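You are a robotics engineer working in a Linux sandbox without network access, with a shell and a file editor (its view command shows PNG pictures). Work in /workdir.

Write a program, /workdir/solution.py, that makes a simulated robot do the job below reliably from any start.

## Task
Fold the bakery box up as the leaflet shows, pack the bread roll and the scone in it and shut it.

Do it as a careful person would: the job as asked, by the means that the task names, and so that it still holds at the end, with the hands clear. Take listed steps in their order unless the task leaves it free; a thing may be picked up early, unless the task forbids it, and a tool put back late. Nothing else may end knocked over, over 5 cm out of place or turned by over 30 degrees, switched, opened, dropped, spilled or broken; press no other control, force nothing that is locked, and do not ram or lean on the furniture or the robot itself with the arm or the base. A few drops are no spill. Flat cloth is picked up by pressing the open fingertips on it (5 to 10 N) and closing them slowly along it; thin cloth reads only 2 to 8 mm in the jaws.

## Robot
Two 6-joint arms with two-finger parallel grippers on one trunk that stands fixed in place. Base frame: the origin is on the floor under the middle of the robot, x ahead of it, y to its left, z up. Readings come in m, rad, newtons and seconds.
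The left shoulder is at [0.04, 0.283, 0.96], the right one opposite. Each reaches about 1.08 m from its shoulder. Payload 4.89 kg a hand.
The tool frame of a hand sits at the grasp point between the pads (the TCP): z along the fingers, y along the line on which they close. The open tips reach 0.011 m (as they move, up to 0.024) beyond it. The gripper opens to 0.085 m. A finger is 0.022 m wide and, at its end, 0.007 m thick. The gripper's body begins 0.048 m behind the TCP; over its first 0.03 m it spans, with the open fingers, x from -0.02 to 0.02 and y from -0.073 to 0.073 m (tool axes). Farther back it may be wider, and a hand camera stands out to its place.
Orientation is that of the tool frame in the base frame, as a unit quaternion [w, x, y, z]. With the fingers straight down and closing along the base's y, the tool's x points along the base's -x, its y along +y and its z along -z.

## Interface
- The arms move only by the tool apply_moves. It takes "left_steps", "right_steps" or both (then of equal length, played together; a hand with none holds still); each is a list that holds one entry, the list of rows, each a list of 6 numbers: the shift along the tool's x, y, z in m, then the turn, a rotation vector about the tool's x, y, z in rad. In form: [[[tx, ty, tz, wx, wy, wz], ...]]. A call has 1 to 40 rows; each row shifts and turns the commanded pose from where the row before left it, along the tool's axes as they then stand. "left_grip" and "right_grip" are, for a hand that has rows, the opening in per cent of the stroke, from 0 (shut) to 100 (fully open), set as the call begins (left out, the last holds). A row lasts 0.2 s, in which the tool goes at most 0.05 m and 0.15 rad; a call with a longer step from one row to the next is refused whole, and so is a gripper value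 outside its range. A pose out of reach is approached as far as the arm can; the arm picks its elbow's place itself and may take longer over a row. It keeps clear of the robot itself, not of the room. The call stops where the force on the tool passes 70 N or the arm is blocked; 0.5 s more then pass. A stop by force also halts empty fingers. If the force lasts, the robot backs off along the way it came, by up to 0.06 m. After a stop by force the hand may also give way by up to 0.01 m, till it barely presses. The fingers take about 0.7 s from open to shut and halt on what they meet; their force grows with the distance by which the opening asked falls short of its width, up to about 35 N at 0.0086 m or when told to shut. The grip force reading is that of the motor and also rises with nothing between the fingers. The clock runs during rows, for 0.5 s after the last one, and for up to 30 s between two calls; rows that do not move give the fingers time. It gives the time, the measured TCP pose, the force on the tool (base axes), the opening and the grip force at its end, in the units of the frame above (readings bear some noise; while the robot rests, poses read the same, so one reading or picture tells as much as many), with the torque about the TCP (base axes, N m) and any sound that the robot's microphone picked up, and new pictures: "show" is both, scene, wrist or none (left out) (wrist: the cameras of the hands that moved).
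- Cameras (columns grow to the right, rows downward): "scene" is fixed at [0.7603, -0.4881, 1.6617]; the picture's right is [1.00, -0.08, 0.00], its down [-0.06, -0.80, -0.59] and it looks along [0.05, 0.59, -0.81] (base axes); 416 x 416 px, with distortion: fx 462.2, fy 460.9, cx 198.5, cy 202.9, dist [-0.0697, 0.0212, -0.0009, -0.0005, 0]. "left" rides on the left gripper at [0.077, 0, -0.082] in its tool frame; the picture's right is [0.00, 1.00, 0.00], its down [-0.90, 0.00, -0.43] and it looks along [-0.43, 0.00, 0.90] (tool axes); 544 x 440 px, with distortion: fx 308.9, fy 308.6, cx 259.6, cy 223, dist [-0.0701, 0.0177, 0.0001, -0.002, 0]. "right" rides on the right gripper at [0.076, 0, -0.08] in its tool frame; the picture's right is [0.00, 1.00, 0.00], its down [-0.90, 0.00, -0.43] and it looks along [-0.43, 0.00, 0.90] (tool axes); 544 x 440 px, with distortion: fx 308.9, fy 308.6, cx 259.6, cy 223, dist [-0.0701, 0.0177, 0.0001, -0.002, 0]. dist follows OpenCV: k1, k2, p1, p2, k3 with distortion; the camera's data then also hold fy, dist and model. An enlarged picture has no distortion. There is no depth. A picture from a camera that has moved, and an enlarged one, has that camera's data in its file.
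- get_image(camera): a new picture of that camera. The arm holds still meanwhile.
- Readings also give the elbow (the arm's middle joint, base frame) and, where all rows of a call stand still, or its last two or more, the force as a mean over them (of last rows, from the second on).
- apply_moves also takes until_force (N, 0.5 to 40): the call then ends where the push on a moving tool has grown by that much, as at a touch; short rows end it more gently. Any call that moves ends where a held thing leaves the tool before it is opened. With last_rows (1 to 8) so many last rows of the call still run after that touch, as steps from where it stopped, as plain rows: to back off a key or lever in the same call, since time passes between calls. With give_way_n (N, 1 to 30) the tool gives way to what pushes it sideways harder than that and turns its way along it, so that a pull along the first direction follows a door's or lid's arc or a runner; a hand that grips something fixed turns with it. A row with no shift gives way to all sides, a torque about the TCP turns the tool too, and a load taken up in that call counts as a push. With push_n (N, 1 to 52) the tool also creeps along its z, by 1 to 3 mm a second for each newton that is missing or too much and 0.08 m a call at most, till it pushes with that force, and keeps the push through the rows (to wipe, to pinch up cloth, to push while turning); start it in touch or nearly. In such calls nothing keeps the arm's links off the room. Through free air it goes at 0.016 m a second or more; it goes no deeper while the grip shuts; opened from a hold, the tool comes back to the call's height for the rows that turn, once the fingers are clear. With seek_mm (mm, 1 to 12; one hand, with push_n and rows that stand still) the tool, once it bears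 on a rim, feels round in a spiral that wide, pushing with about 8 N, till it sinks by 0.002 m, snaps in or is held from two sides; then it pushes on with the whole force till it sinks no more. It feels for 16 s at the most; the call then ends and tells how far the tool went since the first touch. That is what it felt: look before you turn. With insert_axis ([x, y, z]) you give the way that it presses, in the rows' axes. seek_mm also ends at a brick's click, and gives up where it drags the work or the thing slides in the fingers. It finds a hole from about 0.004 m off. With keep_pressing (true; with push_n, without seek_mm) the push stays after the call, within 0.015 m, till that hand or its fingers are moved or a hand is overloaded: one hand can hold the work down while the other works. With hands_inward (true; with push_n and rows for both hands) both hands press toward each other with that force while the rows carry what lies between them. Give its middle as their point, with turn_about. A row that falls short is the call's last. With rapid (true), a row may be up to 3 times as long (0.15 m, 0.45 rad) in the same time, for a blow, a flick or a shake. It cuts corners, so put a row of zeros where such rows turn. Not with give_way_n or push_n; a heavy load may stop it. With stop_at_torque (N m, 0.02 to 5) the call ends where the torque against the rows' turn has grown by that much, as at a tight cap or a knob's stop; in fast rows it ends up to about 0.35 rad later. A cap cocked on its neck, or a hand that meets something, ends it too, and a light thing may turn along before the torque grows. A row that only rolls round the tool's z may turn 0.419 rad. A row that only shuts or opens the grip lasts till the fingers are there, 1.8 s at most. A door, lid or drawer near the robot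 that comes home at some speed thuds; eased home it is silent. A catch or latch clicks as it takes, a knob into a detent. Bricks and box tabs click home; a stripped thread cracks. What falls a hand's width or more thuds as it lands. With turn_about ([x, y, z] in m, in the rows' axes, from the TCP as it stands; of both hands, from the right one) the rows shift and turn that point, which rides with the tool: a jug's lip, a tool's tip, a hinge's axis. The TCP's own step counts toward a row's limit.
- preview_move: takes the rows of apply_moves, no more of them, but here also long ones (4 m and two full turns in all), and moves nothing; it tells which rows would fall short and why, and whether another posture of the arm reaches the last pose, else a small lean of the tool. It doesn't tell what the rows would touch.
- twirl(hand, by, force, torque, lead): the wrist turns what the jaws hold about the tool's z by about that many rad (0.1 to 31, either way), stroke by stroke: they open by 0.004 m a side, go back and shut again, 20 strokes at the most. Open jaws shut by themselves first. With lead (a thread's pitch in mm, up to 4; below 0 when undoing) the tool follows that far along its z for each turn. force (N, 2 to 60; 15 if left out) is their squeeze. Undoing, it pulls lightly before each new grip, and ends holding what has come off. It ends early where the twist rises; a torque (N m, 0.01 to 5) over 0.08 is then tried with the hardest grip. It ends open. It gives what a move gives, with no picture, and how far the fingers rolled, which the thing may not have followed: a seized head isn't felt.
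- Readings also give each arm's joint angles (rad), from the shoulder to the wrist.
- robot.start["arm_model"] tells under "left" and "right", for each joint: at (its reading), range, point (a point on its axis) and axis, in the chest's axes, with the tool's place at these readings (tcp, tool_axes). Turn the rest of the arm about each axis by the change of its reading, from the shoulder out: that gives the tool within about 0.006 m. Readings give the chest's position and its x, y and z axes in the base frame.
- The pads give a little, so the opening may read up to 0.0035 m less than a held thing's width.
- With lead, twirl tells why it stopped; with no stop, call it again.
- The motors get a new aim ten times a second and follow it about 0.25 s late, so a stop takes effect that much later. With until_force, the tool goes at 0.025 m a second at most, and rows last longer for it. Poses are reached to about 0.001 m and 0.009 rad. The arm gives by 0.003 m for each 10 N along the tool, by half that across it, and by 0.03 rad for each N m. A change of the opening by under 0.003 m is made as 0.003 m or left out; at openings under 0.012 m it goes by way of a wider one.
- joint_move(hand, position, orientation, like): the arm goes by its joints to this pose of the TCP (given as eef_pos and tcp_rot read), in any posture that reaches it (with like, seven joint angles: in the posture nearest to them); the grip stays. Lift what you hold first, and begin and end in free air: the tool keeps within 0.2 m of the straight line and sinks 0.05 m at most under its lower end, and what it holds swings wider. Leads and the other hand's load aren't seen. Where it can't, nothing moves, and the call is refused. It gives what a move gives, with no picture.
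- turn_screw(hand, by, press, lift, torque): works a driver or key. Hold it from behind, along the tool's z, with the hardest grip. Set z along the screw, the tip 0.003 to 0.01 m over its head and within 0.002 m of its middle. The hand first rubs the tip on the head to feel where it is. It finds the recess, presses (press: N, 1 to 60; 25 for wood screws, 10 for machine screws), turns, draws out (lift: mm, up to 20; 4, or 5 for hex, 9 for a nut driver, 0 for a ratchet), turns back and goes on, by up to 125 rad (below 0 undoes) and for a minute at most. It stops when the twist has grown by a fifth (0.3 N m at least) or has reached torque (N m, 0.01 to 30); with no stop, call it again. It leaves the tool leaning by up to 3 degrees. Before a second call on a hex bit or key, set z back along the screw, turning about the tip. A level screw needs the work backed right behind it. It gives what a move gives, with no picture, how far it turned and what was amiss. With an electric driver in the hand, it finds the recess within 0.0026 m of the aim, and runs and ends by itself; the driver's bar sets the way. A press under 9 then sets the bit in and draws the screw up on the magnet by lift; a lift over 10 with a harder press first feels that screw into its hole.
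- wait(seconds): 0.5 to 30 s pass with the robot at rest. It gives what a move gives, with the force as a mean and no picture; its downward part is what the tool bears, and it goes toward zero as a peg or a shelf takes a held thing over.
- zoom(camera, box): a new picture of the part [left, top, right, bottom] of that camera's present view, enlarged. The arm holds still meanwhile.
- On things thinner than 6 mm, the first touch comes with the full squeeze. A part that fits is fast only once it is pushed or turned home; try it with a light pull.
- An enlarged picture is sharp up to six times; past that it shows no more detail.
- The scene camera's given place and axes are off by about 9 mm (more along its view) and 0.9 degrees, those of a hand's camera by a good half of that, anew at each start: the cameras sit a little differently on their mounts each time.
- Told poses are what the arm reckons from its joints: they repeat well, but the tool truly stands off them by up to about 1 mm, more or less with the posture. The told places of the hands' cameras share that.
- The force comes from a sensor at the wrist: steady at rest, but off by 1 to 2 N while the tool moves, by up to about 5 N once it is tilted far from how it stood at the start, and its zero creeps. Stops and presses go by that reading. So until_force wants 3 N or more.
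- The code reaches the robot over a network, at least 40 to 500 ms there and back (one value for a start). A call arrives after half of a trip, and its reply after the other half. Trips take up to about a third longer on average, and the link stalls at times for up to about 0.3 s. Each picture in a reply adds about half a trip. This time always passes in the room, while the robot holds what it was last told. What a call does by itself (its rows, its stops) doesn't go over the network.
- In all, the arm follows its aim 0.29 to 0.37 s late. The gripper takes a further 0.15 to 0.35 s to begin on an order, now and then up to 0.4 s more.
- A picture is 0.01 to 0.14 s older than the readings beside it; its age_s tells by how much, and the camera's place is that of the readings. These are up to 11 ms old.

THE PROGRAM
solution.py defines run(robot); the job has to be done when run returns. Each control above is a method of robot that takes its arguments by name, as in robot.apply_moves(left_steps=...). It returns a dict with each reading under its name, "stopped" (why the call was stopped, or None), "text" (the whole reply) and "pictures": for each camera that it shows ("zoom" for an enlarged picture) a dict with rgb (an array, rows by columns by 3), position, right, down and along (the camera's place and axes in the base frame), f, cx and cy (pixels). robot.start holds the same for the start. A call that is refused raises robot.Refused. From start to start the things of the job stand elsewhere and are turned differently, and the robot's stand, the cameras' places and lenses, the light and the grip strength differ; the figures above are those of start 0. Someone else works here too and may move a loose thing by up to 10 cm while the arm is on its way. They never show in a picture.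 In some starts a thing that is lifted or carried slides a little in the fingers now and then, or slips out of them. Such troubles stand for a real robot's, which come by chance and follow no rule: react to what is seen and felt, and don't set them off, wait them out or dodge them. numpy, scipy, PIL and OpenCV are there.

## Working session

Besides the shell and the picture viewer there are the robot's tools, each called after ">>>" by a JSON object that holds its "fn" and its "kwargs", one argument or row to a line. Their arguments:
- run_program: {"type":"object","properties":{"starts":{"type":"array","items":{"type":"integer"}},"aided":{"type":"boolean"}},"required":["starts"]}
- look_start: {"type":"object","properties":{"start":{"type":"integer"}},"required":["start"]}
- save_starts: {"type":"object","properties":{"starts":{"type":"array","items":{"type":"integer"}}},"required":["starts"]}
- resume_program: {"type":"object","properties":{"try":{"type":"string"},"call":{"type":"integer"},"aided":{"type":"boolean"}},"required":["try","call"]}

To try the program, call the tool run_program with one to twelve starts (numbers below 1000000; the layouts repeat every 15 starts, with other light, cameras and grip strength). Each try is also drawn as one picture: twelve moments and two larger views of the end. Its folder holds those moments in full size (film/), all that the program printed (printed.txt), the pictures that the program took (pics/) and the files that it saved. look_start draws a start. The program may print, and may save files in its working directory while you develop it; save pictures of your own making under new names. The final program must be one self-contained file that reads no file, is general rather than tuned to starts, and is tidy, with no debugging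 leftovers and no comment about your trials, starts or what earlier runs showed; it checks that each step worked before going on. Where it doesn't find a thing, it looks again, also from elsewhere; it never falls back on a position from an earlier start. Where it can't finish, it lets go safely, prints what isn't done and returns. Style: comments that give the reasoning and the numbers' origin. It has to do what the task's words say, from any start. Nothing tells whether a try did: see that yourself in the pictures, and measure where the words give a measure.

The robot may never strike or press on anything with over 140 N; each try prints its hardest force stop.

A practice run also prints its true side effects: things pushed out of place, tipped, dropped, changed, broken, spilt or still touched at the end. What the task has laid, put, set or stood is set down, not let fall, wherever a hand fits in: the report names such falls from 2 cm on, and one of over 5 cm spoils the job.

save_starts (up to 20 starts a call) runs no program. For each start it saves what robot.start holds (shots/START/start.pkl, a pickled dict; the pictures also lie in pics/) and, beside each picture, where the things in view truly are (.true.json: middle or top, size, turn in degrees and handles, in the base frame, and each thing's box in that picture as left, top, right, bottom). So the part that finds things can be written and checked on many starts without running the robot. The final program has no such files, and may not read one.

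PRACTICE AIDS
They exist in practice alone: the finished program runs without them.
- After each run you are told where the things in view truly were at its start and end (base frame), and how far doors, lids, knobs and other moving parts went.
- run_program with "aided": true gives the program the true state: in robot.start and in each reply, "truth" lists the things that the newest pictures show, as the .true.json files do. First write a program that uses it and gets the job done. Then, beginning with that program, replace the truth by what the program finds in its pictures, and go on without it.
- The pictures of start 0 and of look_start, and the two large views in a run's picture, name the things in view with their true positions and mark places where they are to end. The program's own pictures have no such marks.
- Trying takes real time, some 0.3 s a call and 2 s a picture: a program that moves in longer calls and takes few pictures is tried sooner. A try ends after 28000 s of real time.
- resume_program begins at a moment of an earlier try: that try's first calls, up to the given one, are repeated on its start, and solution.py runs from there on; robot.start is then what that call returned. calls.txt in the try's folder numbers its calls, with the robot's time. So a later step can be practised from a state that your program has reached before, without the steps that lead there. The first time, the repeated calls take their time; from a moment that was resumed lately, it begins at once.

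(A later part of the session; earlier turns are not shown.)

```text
The box is folded, packed and shut.

start 198: the program ran to its end; ended at 1014 s after 428 calls; force stops 0; side effects: none; picture: runs/070_start198/film.png
truly, at the start (base frame, m): bakery box middle [0.724, -0.034, 0.741], turned -98.0 degrees; bread roll middle [0.803, -0.273, 0.768], turned -51.0 degrees; bakery box inside top [0.728, -0.035, 0.742], turned -98.0 degrees; scone middle [0.863, -0.347, 0.768], turned -51.0 degrees; bakery box left front ear middle [0.662, 0.076, 0.741], turned to -0.0 degrees (shut 90.0, open 0.0); bakery box left inner wall middle [0.747, 0.13, 0.741], turned to -0.0 degrees (shut 90.0, open 0.0); bakery box left wall top middle [0.743, 0.102, 0.741], turned to -0.0 degrees (shut 90.0, open 0.0); bakery box left outer wall middle [0.739, 0.073, 0.741], turned to -0.0 degrees (shut 90.0, open 0.0); bakery box front wall middle [0.647, -0.023, 0.741], turned to 0.0 degrees (shut 90.0, open 0.0); bakery box left back ear middle [0.814, 0.055, 0.741], turned to 0.0 degrees (shut 90.0, open 0.0); bakery box right front ear middle [0.635, -0.123, 0.741], turned to -0.0 degrees (shut 90.0, open 0.0); bakery box right inner wall middle [0.702, -0.198, 0.741], turned to -0.0 degrees (shut 90.0, open 0.0); bakery box back wall middle [0.802, -0.045, 0.741], turned to -0.0 degrees (shut 90.0, open 0.0); bakery box right wall top middle [0.705, -0.17, 0.741], turned to -0.0 degrees (shut 90.0, open 0.0); bakery box left lid wing middle [0.892, 0.036, 0.741], turned to 0.0 degrees (shut 90.0, open 0.0)
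truly, at the end (base frame, m): bakery box middle [0.619, 0.003, 0.741], turned -93.0 degrees; bread roll middle [0.643, 0.036, 0.76], turned -60.0 degrees; bakery box inside top [0.623, 0.003, 0.742], turned -93.0 degrees; scone middle [0.638, -0.02, 0.76], turned -30.0 degrees; bakery box right wall top middle [0.615, -0.076, 0.795], turned to 90.7 degrees (shut 90.0, open 0.0); bakery box left wall top middle [0.623, 0.082, 0.795], turned to 89.4 degrees (shut 90.0, open 0.0); bakery box left front ear middle [0.594, 0.083, 0.767], turned to 89.4 degrees (shut 90.0, open 0.0); bakery box right front ear middle [0.586, -0.074, 0.767], turned to 89.4 degrees (shut 90.0, open 0.0); bakery box right outer wall middle [0.615, -0.078, 0.768], turned to 89.5 degrees (shut 90.0, open 0.0); bakery box left outer wall middle [0.624, 0.084, 0.768], turned to 89.5 degrees (shut 90.0, open 0.0); bakery box right inner wall middle [0.615, -0.073, 0.769], turned to 88.6 degrees (shut 90.0, open 0.0); bakery box left inner wall middle [0.623, 0.079, 0.769], turned to 89.9 degrees (shut 90.0, open 0.0); bakery box right lid wing middle [0.615, -0.069, 0.773], turned to 92.2 degrees (shut 90.0, open 0.0); bakery box left lid wing middle [0.622, 0.074, 0.773], turned to 95.2 degrees (shut 90.0, open 0.0); cooling board middle [0.833, -0.31, 0.745], turned -141.0 degrees; bakery box lid middle [0.619, 0.003, 0.793], turned to 90.8 degrees (shut 90.0, open 0.0)
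truly, parts that move: bakery box left front ear turns from 90 (shut) to 0 (open) degrees: -0 at the start, -14.1 to 157.4 on the way, 89.4 at the end; bakery box left inner wall turns from 90 (shut) to 0 (open) degrees: -0 at the start, -0 to 93.8 on the way, 89.9 at the end; bakery box left wall top turns from 90 (shut) to 0 (open) degrees: -0 at the start, -0 to 100.8 on the way, 89.4 at the end; bakery box left outer wall turns from 90 (shut) to 0 (open) degrees: -0 at the start, -0 to 90.3 on the way, 89.5 at the end; bakery box front wall turns from 90 (shut) to 0 (open) degrees: 0 at the start, 0 to 144.7 on the way, 89.2 at the end; bakery box left back ear turns from 90 (shut) to 0 (open) degrees: 0 at the start, -21.4 to 147.3 on the way, 89.5 at the end; bakery box right front ear turns from 90 (shut) to 0 (open) degrees: -0 at the start, -14.1 to 162.6 on the way, 89.4 at the end; bakery box right inner wall turns from 90 (shut) to 0 (open) degrees: -0 at the start, -0 to 94.5 on the way, 88.6 at the end
Trouble at "lock the right side wall": a finger meets the table's edge
The box is folded, packed and shut.

start 199: the program ran to its end; ended at 1134 s after 409 calls; force stops 0; side effects: none; picture: runs/070_start199/film.png
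truly, at the start (base frame, m): bakery box middle [0.765, 0.135, 0.741], turned -48.0 degrees; bread roll middle [1.013, -0.089, 0.768], turned 114.0 degrees; bakery box inside top [0.768, 0.137, 0.742], turned -48.0 degrees; scone middle [0.974, -0.001, 0.77], turned 114.0 degrees; bakery box left back ear middle [0.754, 0.26, 0.741], turned to 0.0 degrees (shut 90.0, open 0.0); bakery box left inner wall middle [0.653, 0.257, 0.741], turned to 0.0 degrees (shut 90.0, open 0.0); bakery box left lid wing middle [0.818, 0.308, 0.741], turned to -0.0 degrees (shut 90.0, open 0.0); bakery box left wall top middle [0.672, 0.236, 0.741], turned to 0.0 degrees (shut 90.0, open 0.0); bakery box left outer wall middle [0.692, 0.215, 0.741], turned to -0.0 degrees (shut 90.0, open 0.0); bakery box lid middle [0.879, 0.239, 0.741], turned to 0.0 degrees (shut 90.0, open 0.0); bakery box back wall middle [0.822, 0.187, 0.741], turned to 0.1 degrees (shut 90.0, open 0.0); bakery box left front ear middle [0.641, 0.158, 0.741], turned to -0.0 degrees (shut 90.0, open 0.0); bakery box tuck flap middle [0.934, 0.288, 0.741], turned to -0.0 degrees (shut 90.0, open 0.0); bakery box leaflet middle [1.017, 0.504, 0.873], turned -42.0 degrees; bakery box front wall middle [0.707, 0.082, 0.741], turned to -0.0 degrees (shut 90.0, open 0.0); bakery box right lid wing middle [0.942, 0.171, 0.741], turned to 0.0 degrees (shut 90.0, open 0.0)
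truly, at the end (base frame, m): bakery box left wall top middle [0.57, 0.304, 0.795], turned to 91.9 degrees (shut 90.0, open 0.0); bakery box right wall top middle [0.629, 0.159, 0.795], turned to 88.4 degrees (shut 90.0, open 0.0); bakery box right front ear middle [0.602, 0.148, 0.767], turned to 89.4 degrees (shut 90.0, open 0.0); bakery box left outer wall middle [0.569, 0.307, 0.768], turned to 89.5 degrees (shut 90.0, open 0.0); bakery box left inner wall middle [0.571, 0.302, 0.769], turned to 87.4 degrees (shut 90.0, open 0.0); bakery box left lid wing middle [0.572, 0.297, 0.773], turned to 94.3 degrees (shut 90.0, open 0.0); bakery box right outer wall middle [0.63, 0.157, 0.768], turned to 89.5 degrees (shut 90.0, open 0.0); bakery box right inner wall middle [0.628, 0.161, 0.769], turned to 90.9 degrees (shut 90.0, open 0.0); bakery box right lid wing middle [0.626, 0.166, 0.773], turned to 94.6 degrees (shut 90.0, open 0.0); bakery box front wall middle [0.552, 0.212, 0.768], turned to 89.1 degrees (shut 90.0, open 0.0); bakery box tuck flap middle [0.554, 0.213, 0.767], turned to 88.6 degrees (shut 90.0, open 0.0); bakery box lid middle [0.599, 0.231, 0.793], turned to 91.0 degrees (shut 90.0, open 0.0); bakery box back wall middle [0.646, 0.251, 0.768], turned to 91.4 degrees (shut 90.0, open 0.0)
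truly, parts that move: bakery box left back ear turns from 90 (shut) to 0 (open) degrees: 0 at the start, -20.5 to 149 on the way, 89.5 at the end; bakery box left inner wall turns from 90 (shut) to 0 (open) degrees: 0 at the start, -0.1 to 105.6 on the way, 87.4 at the end; bakery box left lid wing turns from 90 (shut) to 0 (open) degrees: -0 at the start, -0 to 160.5 on the way, 94.3 at the end; bakery box left wall top turns from 90 (shut) to 0 (open) degrees: 0 at the start, 0 to 102.7 on the way, 91.9 at the end; bakery box left outer wall turns from 90 (shut) to 0 (open) degrees: -0 at the start, -0 to 90.4 on the way, 89.5 at the end; bakery box lid turns from 90 (shut) to 0 (open) degrees: 0 at the start, -35.1 to 91 on the way, 91 at the end; bakery box back wall turns from 90 (shut) to 0 (open) degrees: 0.1 at the start, -0.5 to 146.4 on the way, 91.4 at the end; bakery box left front ear turns from 90 (shut) to 0 (open) degrees: -0 at the start, -17.3 to 153 on the way, 89.4 at the end
The box is folded, packed and shut.

start 200: the program ran to its end; ended at 1047 s after 424 calls; force stops 0; side effects: none; picture: runs/070_start200/film.png
truly, at the start (base frame, m): bakery box middle [0.674, -0.026, 0.741], turned -5.0 degrees; bread roll middle [0.802, -0.372, 0.768], turned 139.0 degrees; bakery box inside top [0.674, -0.022, 0.742], turned -5.0 degrees; scone middle [0.73, -0.309, 0.768], turned 139.0 degrees; cooling board middle [0.766, -0.34, 0.745], turned 49.0 degrees; bakery box left back ear middle [0.581, 0.059, 0.741], turned to 0.0 degrees (shut 90.0, open 0.0); bakery box left lid wing middle [0.596, 0.138, 0.741], turned to 0.0 degrees (shut 90.0, open 0.0); bakery box left wall top middle [0.537, -0.014, 0.741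], turned to -0.0 degrees (shut 90.0, open 0.0); bakery box left outer wall middle [0.566, -0.016, 0.741], turned to -0.0 degrees (shut 90.0, open 0.0); bakery box left inner wall middle [0.509, -0.011, 0.741], turned to -0.0 degrees (shut 90.0, open 0.0); bakery box back wall middle [0.681, 0.052, 0.741], turned to -0.0 degrees (shut 90.0, open 0.0); bakery box lid middle [0.687, 0.129, 0.741], turned to -0.0 degrees (shut 90.0, open 0.0); bakery box left front ear middle [0.567, -0.093, 0.741], turned to -0.0 degrees (shut 90.0, open 0.0); bakery box tuck flap middle [0.694, 0.202, 0.741], turned to -0.0 degrees (shut 90.0, open 0.0); bakery box front wall middle [0.667, -0.103, 0.741], turned to 0.0 degrees (shut 90.0, open 0.0); bakery box right back ear middle [0.781, 0.042, 0.741], turned to 0.0 degrees (shut 90.0, open 0.0)
truly, at the end (base frame, m): bakery box middle [0.574, -0.007, 0.741], turned -92.0 degrees; bread roll middle [0.569, -0.034, 0.76], turned 155.0 degrees; bakery box inside top [0.578, -0.007, 0.742], turned -92.0 degrees; scone middle [0.595, 0.024, 0.76], turned 136.0 degrees; bakery box right wall top middle [0.572, -0.085, 0.795], turned to 88.5 degrees (shut 90.0, open 0.0); bakery box left wall top middle [0.576, 0.072, 0.795], turned to 89.5 degrees (shut 90.0, open 0.0); bakery box left front ear middle [0.547, 0.073, 0.767], turned to 89.4 degrees (shut 90.0, open 0.0); bakery box right front ear middle [0.542, -0.084, 0.767], turned to 89.4 degrees (shut 90.0, open 0.0); bakery box right outer wall middle [0.571, -0.088, 0.768], turned to 89.5 degrees (shut 90.0, open 0.0); bakery box left outer wall middle [0.577, 0.074, 0.768], turned to 89.5 degrees (shut 90.0, open 0.0); bakery box right inner wall middle [0.572, -0.082, 0.769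], turned to 90.7 degrees (shut 90.0, open 0.0); bakery box right lid wing middle [0.571, -0.078, 0.774], turned to 93.2 degrees (shut 90.0, open 0.0); bakery box left lid wing middle [0.575, 0.065, 0.774], turned to 93.0 degrees (shut 90.0, open 0.0); bakery box left inner wall middle [0.576, 0.069, 0.769], turned to 89.7 degrees (shut 90.0, open 0.0); cooling board middle [0.766, -0.34, 0.745], turned 49.0 degrees; bakery box lid middle [0.574, -0.007, 0.794], turned to 89.9 degrees (shut 90.0, open 0.0)
truly, parts that move: bakery box left back ear turns from 90 (shut) to 0 (open) degrees: 0 at the start, -18.2 to 147.7 on the way, 89.5 at the end; bakery box left lid wing turns from 90 (shut) to 0 (open) degrees: 0 at the start, 0 to 158.7 on the way, 93 at the end; bakery box left wall top turns from 90 (shut) to 0 (open) degrees: -0 at the start, -0 to 102.4 on the way, 89.5 at the end; bakery box left outer wall turns from 90 (shut) to 0 (open) degrees: -0 at the start, -0 to 90.4 on the way, 89.5 at the end; bakery box left inner wall turns from 90 (shut) to 0 (open) degrees: -0 at the start, -0.1 to 105.3 on the way, 89.7 at the end; bakery box back wall turns from 90 (shut) to 0 (open) degrees: -0 at the start, -0.5 to 145.7 on the way, 91.3 at the end; bakery box lid turns from 90 (shut) to 0 (open) degrees: -0 at the start, -33.9 to 89.9 on the way, 89.9 at the end; bakery box left front ear turns from 90 (shut) to 0 (open) degrees: -0 at the start, -14.9 to 153.9 on the way, 89.4 at the end
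The box is folded, packed and shut.

start 202: the program ran to its end; ended at 969 s after 412 calls; force stops 0; side effects: none; picture: runs/070_start202/film.png
truly, at the start (base frame, m): bakery box middle [0.755, 0.079, 0.741], turned -86.0 degrees; bread roll middle [0.792, -0.356, 0.768], turned 179.0 degrees; bakery box inside top [0.759, 0.079, 0.742], turned -86.0 degrees; scone middle [0.696, -0.355, 0.768], turned 179.0 degrees; bakery box left front ear middle [0.671, 0.173, 0.741], turned to -0.0 degrees (shut 90.0, open 0.0); bakery box front wall middle [0.677, 0.073, 0.741], turned to 0.0 degrees (shut 90.0, open 0.0); bakery box left outer wall middle [0.746, 0.187, 0.741], turned to -0.0 degrees (shut 90.0, open 0.0); bakery box left wall top middle [0.744, 0.216, 0.741], turned to -0.0 degrees (shut 90.0, open 0.0); bakery box left inner wall middle [0.742, 0.244, 0.741], turned to -0.0 degrees (shut 90.0, open 0.0); bakery box right front ear middle [0.686, -0.027, 0.741], turned to -0.0 degrees (shut 90.0, open 0.0); cooling board middle [0.744, -0.356, 0.745], turned 89.0 degrees; bakery box left back ear middle [0.823, 0.185, 0.741], turned to 0.0 degrees (shut 90.0, open 0.0); bakery box right outer wall middle [0.763, -0.029, 0.741], turned to -0.0 degrees (shut 90.0, open 0.0); bakery box back wall middle [0.833, 0.085, 0.741], turned to -0.0 degrees (shut 90.0, open 0.0); bakery box right wall top middle [0.765, -0.058, 0.741], turned to -0.0 degrees (shut 90.0, open 0.0); bakery box right back ear middle [0.838, -0.015, 0.741], turned to 0.0 degrees (shut 90.0, open 0.0)
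truly, at the end (base frame, m): cooling board middle [0.744, -0.356, 0.745], turned 89.0 degrees; bakery box left wall top middle [0.664, 0.097, 0.795], turned to 90.5 degrees (shut 90.0, open 0.0); bakery box right wall top middle [0.681, -0.059, 0.795], turned to 91.3 degrees (shut 90.0, open 0.0); bakery box left outer wall middle [0.664, 0.1, 0.768], turned to 89.5 degrees (shut 90.0, open 0.0); bakery box left lid wing middle [0.664, 0.091, 0.773], turned to 88.9 degrees (shut 90.0, open 0.0); bakery box left inner wall middle [0.665, 0.095, 0.769], turned to 88.7 degrees (shut 90.0, open 0.0); bakery box right outer wall middle [0.681, -0.062, 0.768], turned to 89.5 degrees (shut 90.0, open 0.0); bakery box right inner wall middle [0.681, -0.056, 0.769], turned to 87.9 degrees (shut 90.0, open 0.0); bakery box right lid wing middle [0.68, -0.052, 0.773], turned to 92.9 degrees (shut 90.0, open 0.0); bakery box front wall middle [0.622, 0.014, 0.768], turned to 89.2 degrees (shut 90.0, open 0.0); bakery box tuck flap middle [0.624, 0.014, 0.767], turned to 88.5 degrees (shut 90.0, open 0.0); bakery box lid middle [0.673, 0.019, 0.793], turned to 91.1 degrees (shut 90.0, open 0.0); bakery box back wall middle [0.723, 0.024, 0.768], turned to 91.3 degrees (shut 90.0, open 0.0)
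truly, parts that move: bakery box left front ear turns from 90 (shut) to 0 (open) degrees: -0 at the start, -17.9 to 156.3 on the way, 89.4 at the end; bakery box front wall turns from 90 (shut) to 0 (open) degrees: 0 at the start, -0.4 to 145.6 on the way, 89.2 at the end; bakery box left outer wall turns from 90 (shut) to 0 (open) degrees: -0 at the start, -0 to 90.4 on the way, 89.5 at the end; bakery box left wall top turns from 90 (shut) to 0 (open) degrees: -0 at the start, -0.1 to 102.6 on the way, 90.5 at the end; bakery box left inner wall turns from 90 (shut) to 0 (open) degrees: -0 at the start, -0.1 to 103.7 on the way, 88.7 at the end; bakery box right front ear turns from 90 (shut) to 0 (open) degrees: -0 at the start, -17.9 to 150.3 on the way, 89.4 at the end; bakery box left back ear turns from 90 (shut) to 0 (open) degrees: 0 at the start, -22.6 to 147.8 on the way, 89.5 at the end; bakery box right outer wall turns from 90 (shut) to 0 (open) degrees: -0 at the start, -0 to 90.5 on the way, 89.5 at the end
The box is folded, packed and shut.

start 203: the program ran to its end; ended at 1076 s after 417 calls; force stops 0; side effects: none; picture: runs/070_start203/film.png
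truly, at the start (base frame, m): bakery box middle [0.736, -0.023, 0.741], turned -139.0 degrees; bread roll middle [0.893, -0.325, 0.768], turned -109.0 degrees; bakery box inside top [0.739, -0.026, 0.742], turned -139.0 degrees; scone middle [0.861, -0.415, 0.768], turned -109.0 degrees; bakery box front wall middle [0.684, 0.035, 0.741], turned to 0.0 degrees (shut 90.0, open 0.0); bakery box left front ear middle [0.761, 0.101, 0.741], turned to -0.0 degrees (shut 90.0, open 0.0); bakery box right front ear middle [0.61, -0.032, 0.741], turned to -0.0 degrees (shut 90.0, open 0.0); bakery box left outer wall middle [0.817, 0.049, 0.741], turned to -0.0 degrees (shut 90.0, open 0.0); bakery box left wall top middle [0.839, 0.068, 0.741], turned to -0.0 degrees (shut 90.0, open 0.0); bakery box left inner wall middle [0.86, 0.087, 0.741], turned to -0.0 degrees (shut 90.0, open 0.0); bakery box right outer wall middle [0.655, -0.094, 0.741], turned to -0.0 degrees (shut 90.0, open 0.0); bakery box right wall top middle [0.633, -0.114, 0.741], turned to -0.0 degrees (shut 90.0, open 0.0); bakery box back wall middle [0.788, -0.081, 0.741], turned to -0.0 degrees (shut 90.0, open 0.0); bakery box right inner wall middle [0.612, -0.133, 0.741], turned to -0.0 degrees (shut 90.0, open 0.0); bakery box left back ear middle [0.862, -0.013, 0.741], turned to 0.0 degrees (shut 90.0, open 0.0); bakery box right back ear middle [0.711, -0.146, 0.741], turned to 0.0 degrees (shut 90.0, open 0.0)
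truly, at the end (base frame, m): bakery box middle [0.672, -0.037, 0.741], turned -89.0 degrees; bread roll middle [0.69, 0.002, 0.76], turned -115.0 degrees; bakery box inside top [0.676, -0.037, 0.742], turned -89.0 degrees; scone middle [0.672, -0.058, 0.76], turned -86.0 degrees; bakery box left wall top middle [0.671, 0.042, 0.795], turned to 89.1 degrees (shut 90.0, open 0.0); bakery box right wall top middle [0.673, -0.115, 0.795], turned to 89.6 degrees (shut 90.0, open 0.0); bakery box left front ear middle [0.642, 0.042, 0.767], turned to 89.4 degrees (shut 90.0, open 0.0); bakery box right front ear middle [0.644, -0.116, 0.767], turned to 89.4 degrees (shut 90.0, open 0.0); bakery box left outer wall middle [0.671, 0.044, 0.768], turned to 89.5 degrees (shut 90.0, open 0.0); bakery box right outer wall middle [0.673, -0.118, 0.768], turned to 89.5 degrees (shut 90.0, open 0.0); bakery box left inner wall middle [0.671, 0.039, 0.769], turned to 90.1 degrees (shut 90.0, open 0.0); bakery box left lid wing middle [0.671, 0.034, 0.773], turned to 94.8 degrees (shut 90.0, open 0.0); bakery box right lid wing middle [0.672, -0.11, 0.773], turned to 89.0 degrees (shut 90.0, open 0.0); bakery box right inner wall middle [0.673, -0.113, 0.769], turned to 89.7 degrees (shut 90.0, open 0.0); bakery box lid middle [0.672, -0.037, 0.793], turned to 91.3 degrees (shut 90.0, open 0.0); bakery box front wall middle [0.621, -0.037, 0.768], turned to 89.3 degrees (shut 90.0, open 0.0)
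truly, parts that move: bakery box front wall turns from 90 (shut) to 0 (open) degrees: 0 at the start, -0.5 to 145.6 on the way, 89.3 at the end; bakery box left front ear turns from 90 (shut) to 0 (open) degrees: -0 at the start, -17.9 to 155.7 on the way, 89.4 at the end; bakery box right front ear turns from 90 (shut) to 0 (open) degrees: -0 at the start, -17.9 to 151.7 on the way, 89.4 at the end; bakery box left outer wall turns from 90 (shut) to 0 (open) degrees: -0 at the start, -0 to 90.4 on the way, 89.5 at the end; bakery box left wall top turns from 90 (shut) to 0 (open) degrees: -0 at the start, -0.1 to 102.1 on the way, 89.1 at the end; bakery box left inner wall turns from 90 (shut) to 0 (open) degrees: -0 at the start, -0.3 to 106.4 on the way, 90.1 at the end; bakery box right outer wall turns from 90 (shut) to 0 (open) degrees: -0 at the start, -0 to 90.5 on the way, 89.5 at the end; bakery box right wall top turns from 90 (shut) to 0 (open) degrees: -0 at the start, -0 to 103.9 on the way, 89.6 at the end
The box is folded, packed and shut.

start 204: the program ran to its end; ended at 996 s after 411 calls; force stops 0; side effects: none; picture: runs/070_start204/film.png
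truly, at the start (base frame, m): bakery box middle [0.795, -0.09, 0.741], turned -74.0 degrees; bread roll middle [0.902, -0.337, 0.768], turned -68.0 degrees; bakery box inside top [0.799, -0.089, 0.742], turned -74.0 degrees; scone middle [0.937, -0.426, 0.768], turned -68.0 degrees; bakery box left front ear middle [0.694, -0.015, 0.741], turned to -0.0 degrees (shut 90.0, open 0.0); bakery box left inner wall middle [0.749, 0.069, 0.741], turned to -0.0 degrees (shut 90.0, open 0.0); bakery box left wall top middle [0.757, 0.042, 0.741], turned to -0.0 degrees (shut 90.0, open 0.0); bakery box left outer wall middle [0.765, 0.014, 0.741], turned to -0.0 degrees (shut 90.0, open 0.0); bakery box right front ear middle [0.75, -0.208, 0.741], turned to -0.0 degrees (shut 90.0, open 0.0); bakery box front wall middle [0.721, -0.112, 0.741], turned to 0.0 degrees (shut 90.0, open 0.0); bakery box left back ear middle [0.84, 0.028, 0.741], turned to 0.0 degrees (shut 90.0, open 0.0); bakery box right inner wall middle [0.842, -0.249, 0.741], turned to -0.0 degrees (shut 90.0, open 0.0); bakery box right wall top middle [0.834, -0.222, 0.741], turned to -0.0 degrees (shut 90.0, open 0.0); bakery box right outer wall middle [0.826, -0.194, 0.741], turned to -0.0 degrees (shut 90.0, open 0.0); bakery box back wall middle [0.87, -0.068, 0.741], turned to -0.0 degrees (shut 90.0, open 0.0); bakery box left lid wing middle [0.919, 0.043, 0.741], turned to 0.0 degrees (shut 90.0, open 0.0)
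truly, at the end (base frame, m): bakery box middle [0.723, -0.07, 0.741], turned -90.0 degrees; bread roll middle [0.732, -0.044, 0.76], turned -64.0 degrees; bakery box inside top [0.727, -0.07, 0.742], turned -90.0 degrees; scone middle [0.715, -0.104, 0.76], turned -41.0 degrees; bakery box left wall top middle [0.722, 0.009, 0.795], turned to 89.6 degrees (shut 90.0, open 0.0); bakery box right wall top middle [0.724, -0.149, 0.795], turned to 91.0 degrees (shut 90.0, open 0.0); bakery box left front ear middle [0.693, 0.008, 0.767], turned to 89.4 degrees (shut 90.0, open 0.0); bakery box right front ear middle [0.694, -0.149, 0.767], turned to 89.4 degrees (shut 90.0, open 0.0); bakery box left outer wall middle [0.722, 0.011, 0.768], turned to 89.5 degrees (shut 90.0, open 0.0); bakery box right outer wall middle [0.724, -0.151, 0.768], turned to 89.5 degrees (shut 90.0, open 0.0); bakery box left inner wall middle [0.722, 0.006, 0.769], turned to 89.6 degrees (shut 90.0, open 0.0); bakery box left lid wing middle [0.721, 0.001, 0.774], turned to 94.0 degrees (shut 90.0, open 0.0); bakery box right lid wing middle [0.723, -0.143, 0.774], turned to 88.9 degrees (shut 90.0, open 0.0); bakery box right inner wall middle [0.724, -0.146, 0.769], turned to 88.2 degrees (shut 90.0, open 0.0); bakery box front wall middle [0.672, -0.071, 0.768], turned to 89.1 degrees (shut 90.0, open 0.0); bakery box tuck flap middle [0.674, -0.071, 0.768], turned to 89.3 degrees (shut 90.0, open 0.0)
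truly, parts that move: bakery box left front ear turns from 90 (shut) to 0 (open) degrees: -0 at the start, -14.7 to 156.4 on the way, 89.4 at the end; bakery box left inner wall turns from 90 (shut) to 0 (open) degrees: -0 at the start, -0.3 to 105.9 on the way, 89.6 at the end; bakery box left wall top turns from 90 (shut) to 0 (open) degrees: -0 at the start, -0.2 to 94.4 on the way, 89.6 at the end; bakery box left outer wall turns from 90 (shut) to 0 (open) degrees: -0 at the start, -0 to 90.3 on the way, 89.5 at the end; bakery box right front ear turns from 90 (shut) to 0 (open) degrees: -0 at the start, -14.7 to 151.2 on the way, 89.4 at the end; bakery box front wall turns from 90 (shut) to 0 (open) degrees: 0 at the start, -0.6 to 145 on the way, 89.1 at the end; bakery box left back ear turns from 90 (shut) to 0 (open) degrees: 0 at the start, -13.6 to 147.7 on the way, 89.5 at the end; bakery box right inner wall turns from 90 (shut) to 0 (open) degrees: -0 at the start, -0 to 105 on the way, 88.2 at the end
The box is folded, packed and shut.

start 206: the program ran to its end; ended at 1070 s after 412 calls; force stops 0; side effects: none; picture: runs/070_start206/film.png
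truly, at the start (base frame, m): bakery box middle [0.594, -0.034, 0.741], turned -137.0 degrees; bread roll middle [0.596, -0.325, 0.768], turned -38.0 degrees; bakery box inside top [0.597, -0.036, 0.742], turned -137.0 degrees; scone middle [0.672, -0.384, 0.768], turned -38.0 degrees; bakery box front wall middle [0.541, 0.024, 0.741], turned to 0.0 degrees (shut 90.0, open 0.0); bakery box left front ear middle [0.616, 0.091, 0.741], turned to -0.0 degrees (shut 90.0, open 0.0); cooling board middle [0.634, -0.355, 0.745], turned -128.0 degrees; bakery box left outer wall middle [0.673, 0.04, 0.741], turned to -0.0 degrees (shut 90.0, open 0.0); bakery box right front ear middle [0.468, -0.045, 0.741], turned to -0.0 degrees (shut 90.0, open 0.0); bakery box right inner wall middle [0.472, -0.146, 0.741], turned to -0.0 degrees (shut 90.0, open 0.0); bakery box left wall top middle [0.695, 0.059, 0.741], turned to -0.0 degrees (shut 90.0, open 0.0); bakery box right outer wall middle [0.514, -0.107, 0.741], turned to -0.0 degrees (shut 90.0, open 0.0); bakery box back wall middle [0.647, -0.091, 0.741], turned to -0.0 degrees (shut 90.0, open 0.0); bakery box left inner wall middle [0.716, 0.079, 0.741], turned to -0.0 degrees (shut 90.0, open 0.0); bakery box left back ear middle [0.72, -0.022, 0.741], turned to 0.0 degrees (shut 90.0, open 0.0); bakery box right wall top middle [0.493, -0.127, 0.741], turned to -0.0 degrees (shut 90.0, open 0.0)
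truly, at the end (base frame, m): bakery box middle [0.475, 0.006, 0.741], turned -90.0 degrees; bread roll middle [0.496, 0.05, 0.76], turned -63.0 degrees; bakery box inside top [0.479, 0.006, 0.742], turned -90.0 degrees; scone middle [0.476, -0.02, 0.76], turned 31.0 degrees; cooling board middle [0.634, -0.355, 0.745], turned -128.0 degrees; bakery box right wall top middle [0.475, -0.073, 0.795], turned to 89.7 degrees (shut 90.0, open 0.0); bakery box left wall top middle [0.476, 0.085, 0.795], turned to 89.3 degrees (shut 90.0, open 0.0); bakery box right outer wall middle [0.475, -0.075, 0.768], turned to 89.5 degrees (shut 90.0, open 0.0); bakery box left outer wall middle [0.476, 0.087, 0.768], turned to 89.5 degrees (shut 90.0, open 0.0); bakery box left front ear middle [0.447, 0.085, 0.767], turned to 89.4 degrees (shut 90.0, open 0.0); bakery box right front ear middle [0.446, -0.073, 0.767], turned to 89.4 degrees (shut 90.0, open 0.0); bakery box right inner wall middle [0.475, -0.07, 0.769], turned to 89.6 degrees (shut 90.0, open 0.0); bakery box right lid wing middle [0.474, -0.066, 0.773], turned to 90.8 degrees (shut 90.0, open 0.0); bakery box left inner wall middle [0.476, 0.082, 0.769], turned to 89.9 degrees (shut 90.0, open 0.0); bakery box left lid wing middle [0.475, 0.078, 0.773], turned to 90.4 degrees (shut 90.0, open 0.0); bakery box lid middle [0.475, 0.006, 0.793], turned to 91.0 degrees (shut 90.0, open 0.0)
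truly, parts that move: bakery box front wall turns from 90 (shut) to 0 (open) degrees: 0 at the start, -0.3 to 145.9 on the way, 89.1 at the end; bakery box left front ear turns from 90 (shut) to 0 (open) degrees: -0 at the start, -19 to 152.3 on the way, 89.4 at the end; bakery box left outer wall turns from 90 (shut) to 0 (open) degrees: -0 at the start, -0 to 90.4 on the way, 89.5 at the end; bakery box right front ear turns from 90 (shut) to 0 (open) degrees: -0 at the start, -19 to 152.6 on the way, 89.4 at the end; bakery box right inner wall turns from 90 (shut) to 0 (open) degrees: -0 at the start, -0 to 106.3 on the way, 89.6 at the end; bakery box left wall top turns from 90 (shut) to 0 (open) degrees: -0 at the start, -0 to 100.9 on the way, 89.3 at the end; bakery box right outer wall turns from 90 (shut) to 0 (open) degrees: -0 at the start, -0 to 90.4 on the way, 89.5 at the end; bakery box back wall turns from 90 (shut) to 0 (open) degrees: -0 at the start, -0.6 to 145.3 on the way, 91.4 at the end
The box is folded, packed and shut.

start 207: the program ran to its end; ended at 936 s after 420 calls; force stops 0; side effects: none; picture: runs/070_start207/film.png
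truly, at the start (base frame, m): bakery box middle [0.569, -0.028, 0.741], turned -72.0 degrees; bread roll middle [0.693, -0.409, 0.768], turned 99.0 degrees; bakery box inside top [0.573, -0.027, 0.742], turned -72.0 degrees; scone middle [0.679, -0.315, 0.768], turned 99.0 degrees; bakery box left back ear middle [0.61, 0.091, 0.741], turned to 0.0 degrees (shut 90.0, open 0.0); bakery box left wall top middle [0.526, 0.102, 0.741], turned to -0.0 degrees (shut 90.0, open 0.0); bakery box left inner wall middle [0.517, 0.129, 0.741], turned to -0.0 degrees (shut 90.0, open 0.0); bakery box left outer wall middle [0.535, 0.074, 0.741], turned to -0.0 degrees (shut 90.0, open 0.0); bakery box left lid wing middle [0.688, 0.109, 0.741], turned to 0.0 degrees (shut 90.0, open 0.0); bakery box back wall middle [0.643, -0.004, 0.741], turned to -0.0 degrees (shut 90.0, open 0.0); bakery box left front ear middle [0.465, 0.043, 0.741], turned to -0.0 degrees (shut 90.0, open 0.0); bakery box lid middle [0.716, 0.02, 0.741], turned to -0.0 degrees (shut 90.0, open 0.0); bakery box front wall middle [0.495, -0.053, 0.741], turned to 0.0 degrees (shut 90.0, open 0.0); bakery box tuck flap middle [0.786, 0.044, 0.741], turned to -0.0 degrees (shut 90.0, open 0.0); cooling board middle [0.686, -0.362, 0.745], turned 9.0 degrees; bakery box right back ear middle [0.673, -0.1, 0.741], turned to 0.0 degrees (shut 90.0, open 0.0)
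truly, at the end (base frame, m): bakery box middle [0.497, -0.003, 0.741], turned -88.0 degrees; bread roll middle [0.483, -0.027, 0.76], turned -172.0 degrees; bakery box inside top [0.501, -0.002, 0.742], turned -88.0 degrees; scone middle [0.497, 0.025, 0.76], turned 116.0 degrees; bakery box lid middle [0.501, -0.002, 0.81], turned to 72.5 degrees (shut 90.0, open 0.0); bakery box tuck flap middle [0.451, -0.004, 0.802], turned to 100.8 degrees (shut 90.0, open 0.0); bakery box right wall top middle [0.5, -0.081, 0.795], turned to 90.6 degrees (shut 90.0, open 0.0); bakery box right lid wing middle [0.496, -0.073, 0.792], turned to 95.7 degrees (shut 90.0, open 0.0); bakery box right inner wall middle [0.5, -0.078, 0.769], turned to 88.6 degrees (shut 90.0, open 0.0); bakery box right outer wall middle [0.5, -0.084, 0.768], turned to 89.5 degrees (shut 90.0, open 0.0); bakery box right front ear middle [0.471, -0.082, 0.767], turned to 89.4 degrees (shut 90.0, open 0.0); bakery box front wall middle [0.446, -0.005, 0.768], turned to 89.5 degrees (shut 90.0, open 0.0); bakery box left lid wing middle [0.491, 0.069, 0.792], turned to 92.4 degrees (shut 90.0, open 0.0); bakery box left wall top middle [0.494, 0.076, 0.795], turned to 89.6 degrees (shut 90.0, open 0.0); bakery box back wall middle [0.548, -0.001, 0.768], turned to 89.5 degrees (shut 90.0, open 0.0); bakery box left inner wall middle [0.494, 0.073, 0.769], turned to 89.7 degrees (shut 90.0, open 0.0)
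truly, parts that move: bakery box left back ear turns from 90 (shut) to 0 (open) degrees: 0 at the start, -21.7 to 149.5 on the way, 89.4 at the end; bakery box left wall top turns from 90 (shut) to 0 (open) degrees: -0 at the start, -0.1 to 102.5 on the way, 89.6 at the end; bakery box left inner wall turns from 90 (shut) to 0 (open) degrees: -0 at the start, -0.1 to 104.3 on the way, 89.7 at the end; bakery box left outer wall turns from 90 (shut) to 0 (open) degrees: -0 at the start, -0 to 90.4 on the way, 89.5 at the end; bakery box left lid wing turns from 90 (shut) to 0 (open) degrees: 0 at the start, 0 to 157.6 on the way, 92.4 at the end; bakery box back wall turns from 90 (shut) to 0 (open) degrees: -0 at the start, -0.6 to 146.9 on the way, 89.5 at the end; bakery box left front ear turns from 90 (shut) to 0 (open) degrees: -0 at the start, -18.6 to 154.9 on the way, 89.4 at the end; bakery box lid turns from 90 (shut) to 0 (open) degrees: -0 at the start, -36.3 to 73.1 on the way, 72.5 at the end
Trouble at "shut the lid": the box slips
The box is folded, packed and shut.

start 208: the program ran to its end; ended at 1041 s after 407 calls; force stops 0; side effects: none; picture: runs/070_start208/film.png
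truly, at the start (base frame, m): bakery box middle [0.684, -0.024, 0.741], turned -93.0 degrees; bread roll middle [0.73, -0.375, 0.768], turned 70.0 degrees; bakery box inside top [0.688, -0.024, 0.742], turned -93.0 degrees; scone middle [0.762, -0.284, 0.768], turned 70.0 degrees; bakery box left front ear middle [0.613, 0.081, 0.741], turned to -0.0 degrees (shut 90.0, open 0.0); bakery box front wall middle [0.606, -0.019, 0.741], turned to 0.0 degrees (shut 90.0, open 0.0); bakery box left outer wall middle [0.69, 0.084, 0.741], turned to -0.0 degrees (shut 90.0, open 0.0); bakery box left wall top middle [0.692, 0.113, 0.741], turned to -0.0 degrees (shut 90.0, open 0.0); bakery box left inner wall middle [0.693, 0.142, 0.741], turned to -0.0 degrees (shut 90.0, open 0.0); bakery box right front ear middle [0.602, -0.119, 0.741], turned to -0.0 degrees (shut 90.0, open 0.0); bakery box left back ear middle [0.766, 0.072, 0.741], turned to 0.0 degrees (shut 90.0, open 0.0); bakery box back wall middle [0.762, -0.028, 0.741], turned to -0.0 degrees (shut 90.0, open 0.0); bakery box right outer wall middle [0.677, -0.131, 0.741], turned to -0.0 degrees (shut 90.0, open 0.0); cooling board middle [0.746, -0.33, 0.745], turned -20.0 degrees; bakery box right wall top middle [0.676, -0.161, 0.741], turned to -0.0 degrees (shut 90.0, open 0.0); bakery box right inner wall middle [0.674, -0.189, 0.741], turned to -0.0 degrees (shut 90.0, open 0.0)
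truly, at the end (base frame, m): bakery box middle [0.576, 0.001, 0.741], turned -92.0 degrees; bread roll middle [0.562, -0.028, 0.76], turned 91.0 degrees; bakery box inside top [0.58, 0.001, 0.742], turned -92.0 degrees; scone middle [0.592, 0.031, 0.76], turned 49.0 degrees; bakery box left wall top middle [0.579, 0.08, 0.795], turned to 88.4 degrees (shut 90.0, open 0.0); bakery box right wall top middle [0.573, -0.078, 0.795], turned to 90.2 degrees (shut 90.0, open 0.0); bakery box left front ear middle [0.55, 0.081, 0.767], turned to 89.4 degrees (shut 90.0, open 0.0); bakery box right front ear middle [0.544, -0.076, 0.767], turned to 89.4 degrees (shut 90.0, open 0.0); bakery box left outer wall middle [0.579, 0.082, 0.768], turned to 89.5 degrees (shut 90.0, open 0.0); bakery box right outer wall middle [0.573, -0.08, 0.768], turned to 89.5 degrees (shut 90.0, open 0.0); cooling board middle [0.746, -0.33, 0.745], turned -20.0 degrees; bakery box left inner wall middle [0.579, 0.077, 0.769], turned to 90.9 degrees (shut 90.0, open 0.0); bakery box right lid wing middle [0.573, -0.071, 0.773], turned to 90.5 degrees (shut 90.0, open 0.0); bakery box right inner wall middle [0.573, -0.075, 0.769], turned to 89.0 degrees (shut 90.0, open 0.0); bakery box left lid wing middle [0.578, 0.072, 0.773], turned to 94.9 degrees (shut 90.0, open 0.0); bakery box lid middle [0.576, 0.001, 0.793], turned to 91.0 degrees (shut 90.0, open 0.0)
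truly, parts that move: bakery box left front ear turns from 90 (shut) to 0 (open) degrees: -0 at the start, -14.8 to 151.9 on the way, 89.4 at the end; bakery box front wall turns from 90 (shut) to 0 (open) degrees: 0 at the start, -0.1 to 145.1 on the way, 89.1 at the end; bakery box left outer wall turns from 90 (shut) to 0 (open) degrees: -0 at the start, -0 to 90.4 on the way, 89.5 at the end; bakery box left wall top turns from 90 (shut) to 0 (open) degrees: -0 at the start, -0 to 99.9 on the way, 88.4 at the end; bakery box left inner wall turns from 90 (shut) to 0 (open) degrees: -0 at the start, -0 to 98.2 on the way, 90.9 at the end; bakery box right front ear turns from 90 (shut) to 0 (open) degrees: -0 at the start, -14.8 to 153.5 on the way, 89.4 at the end; bakery box left back ear turns from 90 (shut) to 0 (open) degrees: 0 at the start, -14.9 to 149.1 on the way, 89.5 at the end; bakery box back wall turns from 90 (shut) to 0 (open) degrees: -0 at the start, -0.5 to 145.1 on the way, 91.4 at the end
The box is folded, packed and shut.
```

```bash
cd /workdir; ls runs/070_start207 runs/070_start207/pics | tail -12; tail -24 runs/070_start207/calls.txt | cut -c1-170; cat /tmp/u5.py | head -40; cat dev/restate.py
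```

```text
383_right.json
383_right.png
403_left.json
403_left.png
423_right.json
423_right.png
444_right.json
444_right.png
469_right.json
469_right.png
473_right.json
473_right.png
397 881.9 s apply_moves
398 883.1 s apply_moves
399 884.8 s apply_moves
400 886.1 s apply_moves
401 887.4 s apply_moves
402 888.4 s apply_moves
403 889.5 s apply_moves
404 891.0 s apply_moves
405 895.6 s apply_moves
406 897.9 s apply_moves
407 899.5 s apply_moves
408 900.6 s apply_moves
409 902.9 s apply_moves
410 904.6 s apply_moves
411 905.9 s apply_moves
412 906.7 s apply_moves
413 910.4 s apply_moves
414 911.3 s apply_moves
415 915.0 s apply_moves
416 916.9 s apply_moves
417 916.9 s get_image
418 933.8 s apply_moves
419 935.7 s apply_moves
420 935.7 s get_image
exec(open('/workdir/dev/restate.py').read())
ALL=[]; J,V,d=make('058',166)
calibrate(J,V,['046_left','050_left','054_left','060_right','064_right','068_right'],flat_pose(612,10,740,-90))
J.edge=flat_pose(550,0,740,-90)
J.clicked={LEFT,RIGHT}; J.angles={**closed_body(),'lid':-16}; J.hands.frame=flat_pose(628,0,740,-90)
for name,moved,upd in (('342_right',(),{}),('386_right',(),{}),('406_left',('lid',('wing',RIGHT)),{('wing',RIGHT):95,'lid':-11}),('426_right',('lid',('wing',LEFT)),{('wing',LEFT):95,'lid':-11}),('448_right',('lid','flap'),dict(flap=58,lid=-8)),
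   ('473_right',('lid','flap'),dict(lid=90,flap=90)),('476_right',('lid','flap'),dict(lid=90,flap=90)),('495_right',('lid','flap'),dict(lid=10,flap=50)),('499_right',('lid','flap'),dict(lid=10,flap=50))):
    J.angles.update(upd); v=V(name); ok=J.locate(v,moved); print(name,ok,fp(J.box),fa(J.angles),'q%.2f'%borne_out(v,J.box,J.angles))
    if name in('448_right','476_right'):
        J.packed=[np.array([-28,14,20.]),np.array([25,14,20.])]; J.table_felt=True; J.lead=RIGHT; J.stand=pose((0,22,0)); J.berth=inv(J.edge)@J.box
        st=dict({k:v for k,v in J.__dict__.items() if k not in('hands','edge_view','look_at_box')},H=dict(frame=J.box,clicks=2),arms={h:a.__dict__ for h,a in J.hands.arm.items()},truth={},n=394)
        ALL.append(pickle.loads(pickle.dumps(dict(t={'448_right':976.1,'476_right':1076.5}[name],state=st)))); pickle.dump(ALL,open(d+'/states.pkl','wb'))
"""Rebuild a final-build try's state from its pictures: python3 dev/restate.py RUN/START"""
import sys,glob,json,pickle
exec(''.join(open('/workdir/src/'+f).read() for f in ('a_geometry.py','b_robot.py','c_vision.py','d_poses.py','e_job.py')))
np.set_printoptions(precision=2,suppress=True,linewidth=200)
def short(k): return {'front':'F','back':'B'}.get(k,k) if isinstance(k,str) else 'lr'[k[1]>0]+{'front ear':'fe','back ear':'be','outer':'o','top':'t','inner':'i','wing':'w'}[k[0]]
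def fp(T): return '(%.1f %.1f y%.1f)'%(*T[:2,3],yaw_of(T))
def fa(a): return ' '.join('%s%.0f'%(short(k),v) for k,v in a.items() if k in('lid','flap') or k[0]=='wing')
class R:
    def __init__(s,n): s.start=pickle.load(open(f'/workdir/shots/{n}/start.pkl','rb'))
def make(run,n):
    d=f'/workdir/runs/{run}_start{n}'; J=Job(R(n))
    def V(name,op=85):
        f=f'{d}/pics/{name}.png'; c=json.load(open(f.replace('.png','.json'))); c['rgb']=cv2.imread(f)[:,:,::-1].copy()
        v=View(c,op,J.mounts[LEFT if 'left' in name else RIGHT]); v.rgb=c['rgb']; return v
    return J,V,d
def calibrate(J,V,names,guess):
    it=iter(names); J.look_at_box=lambda *a,**k:V(next(it)); J.hands.frame=guess; J.edge_view=V(names[0]); J.calibrate()
    print('calib',fp(J.box),[(m[:3,3].round(1)) for m in J.mounts.values()])
def closed_body():
    a={'front':89.5,'back':89.5,**dict.fromkeys(EARS,89.5)}
    for h in NAME: a.update(side_angles(h,89.5,180))
    return a
```

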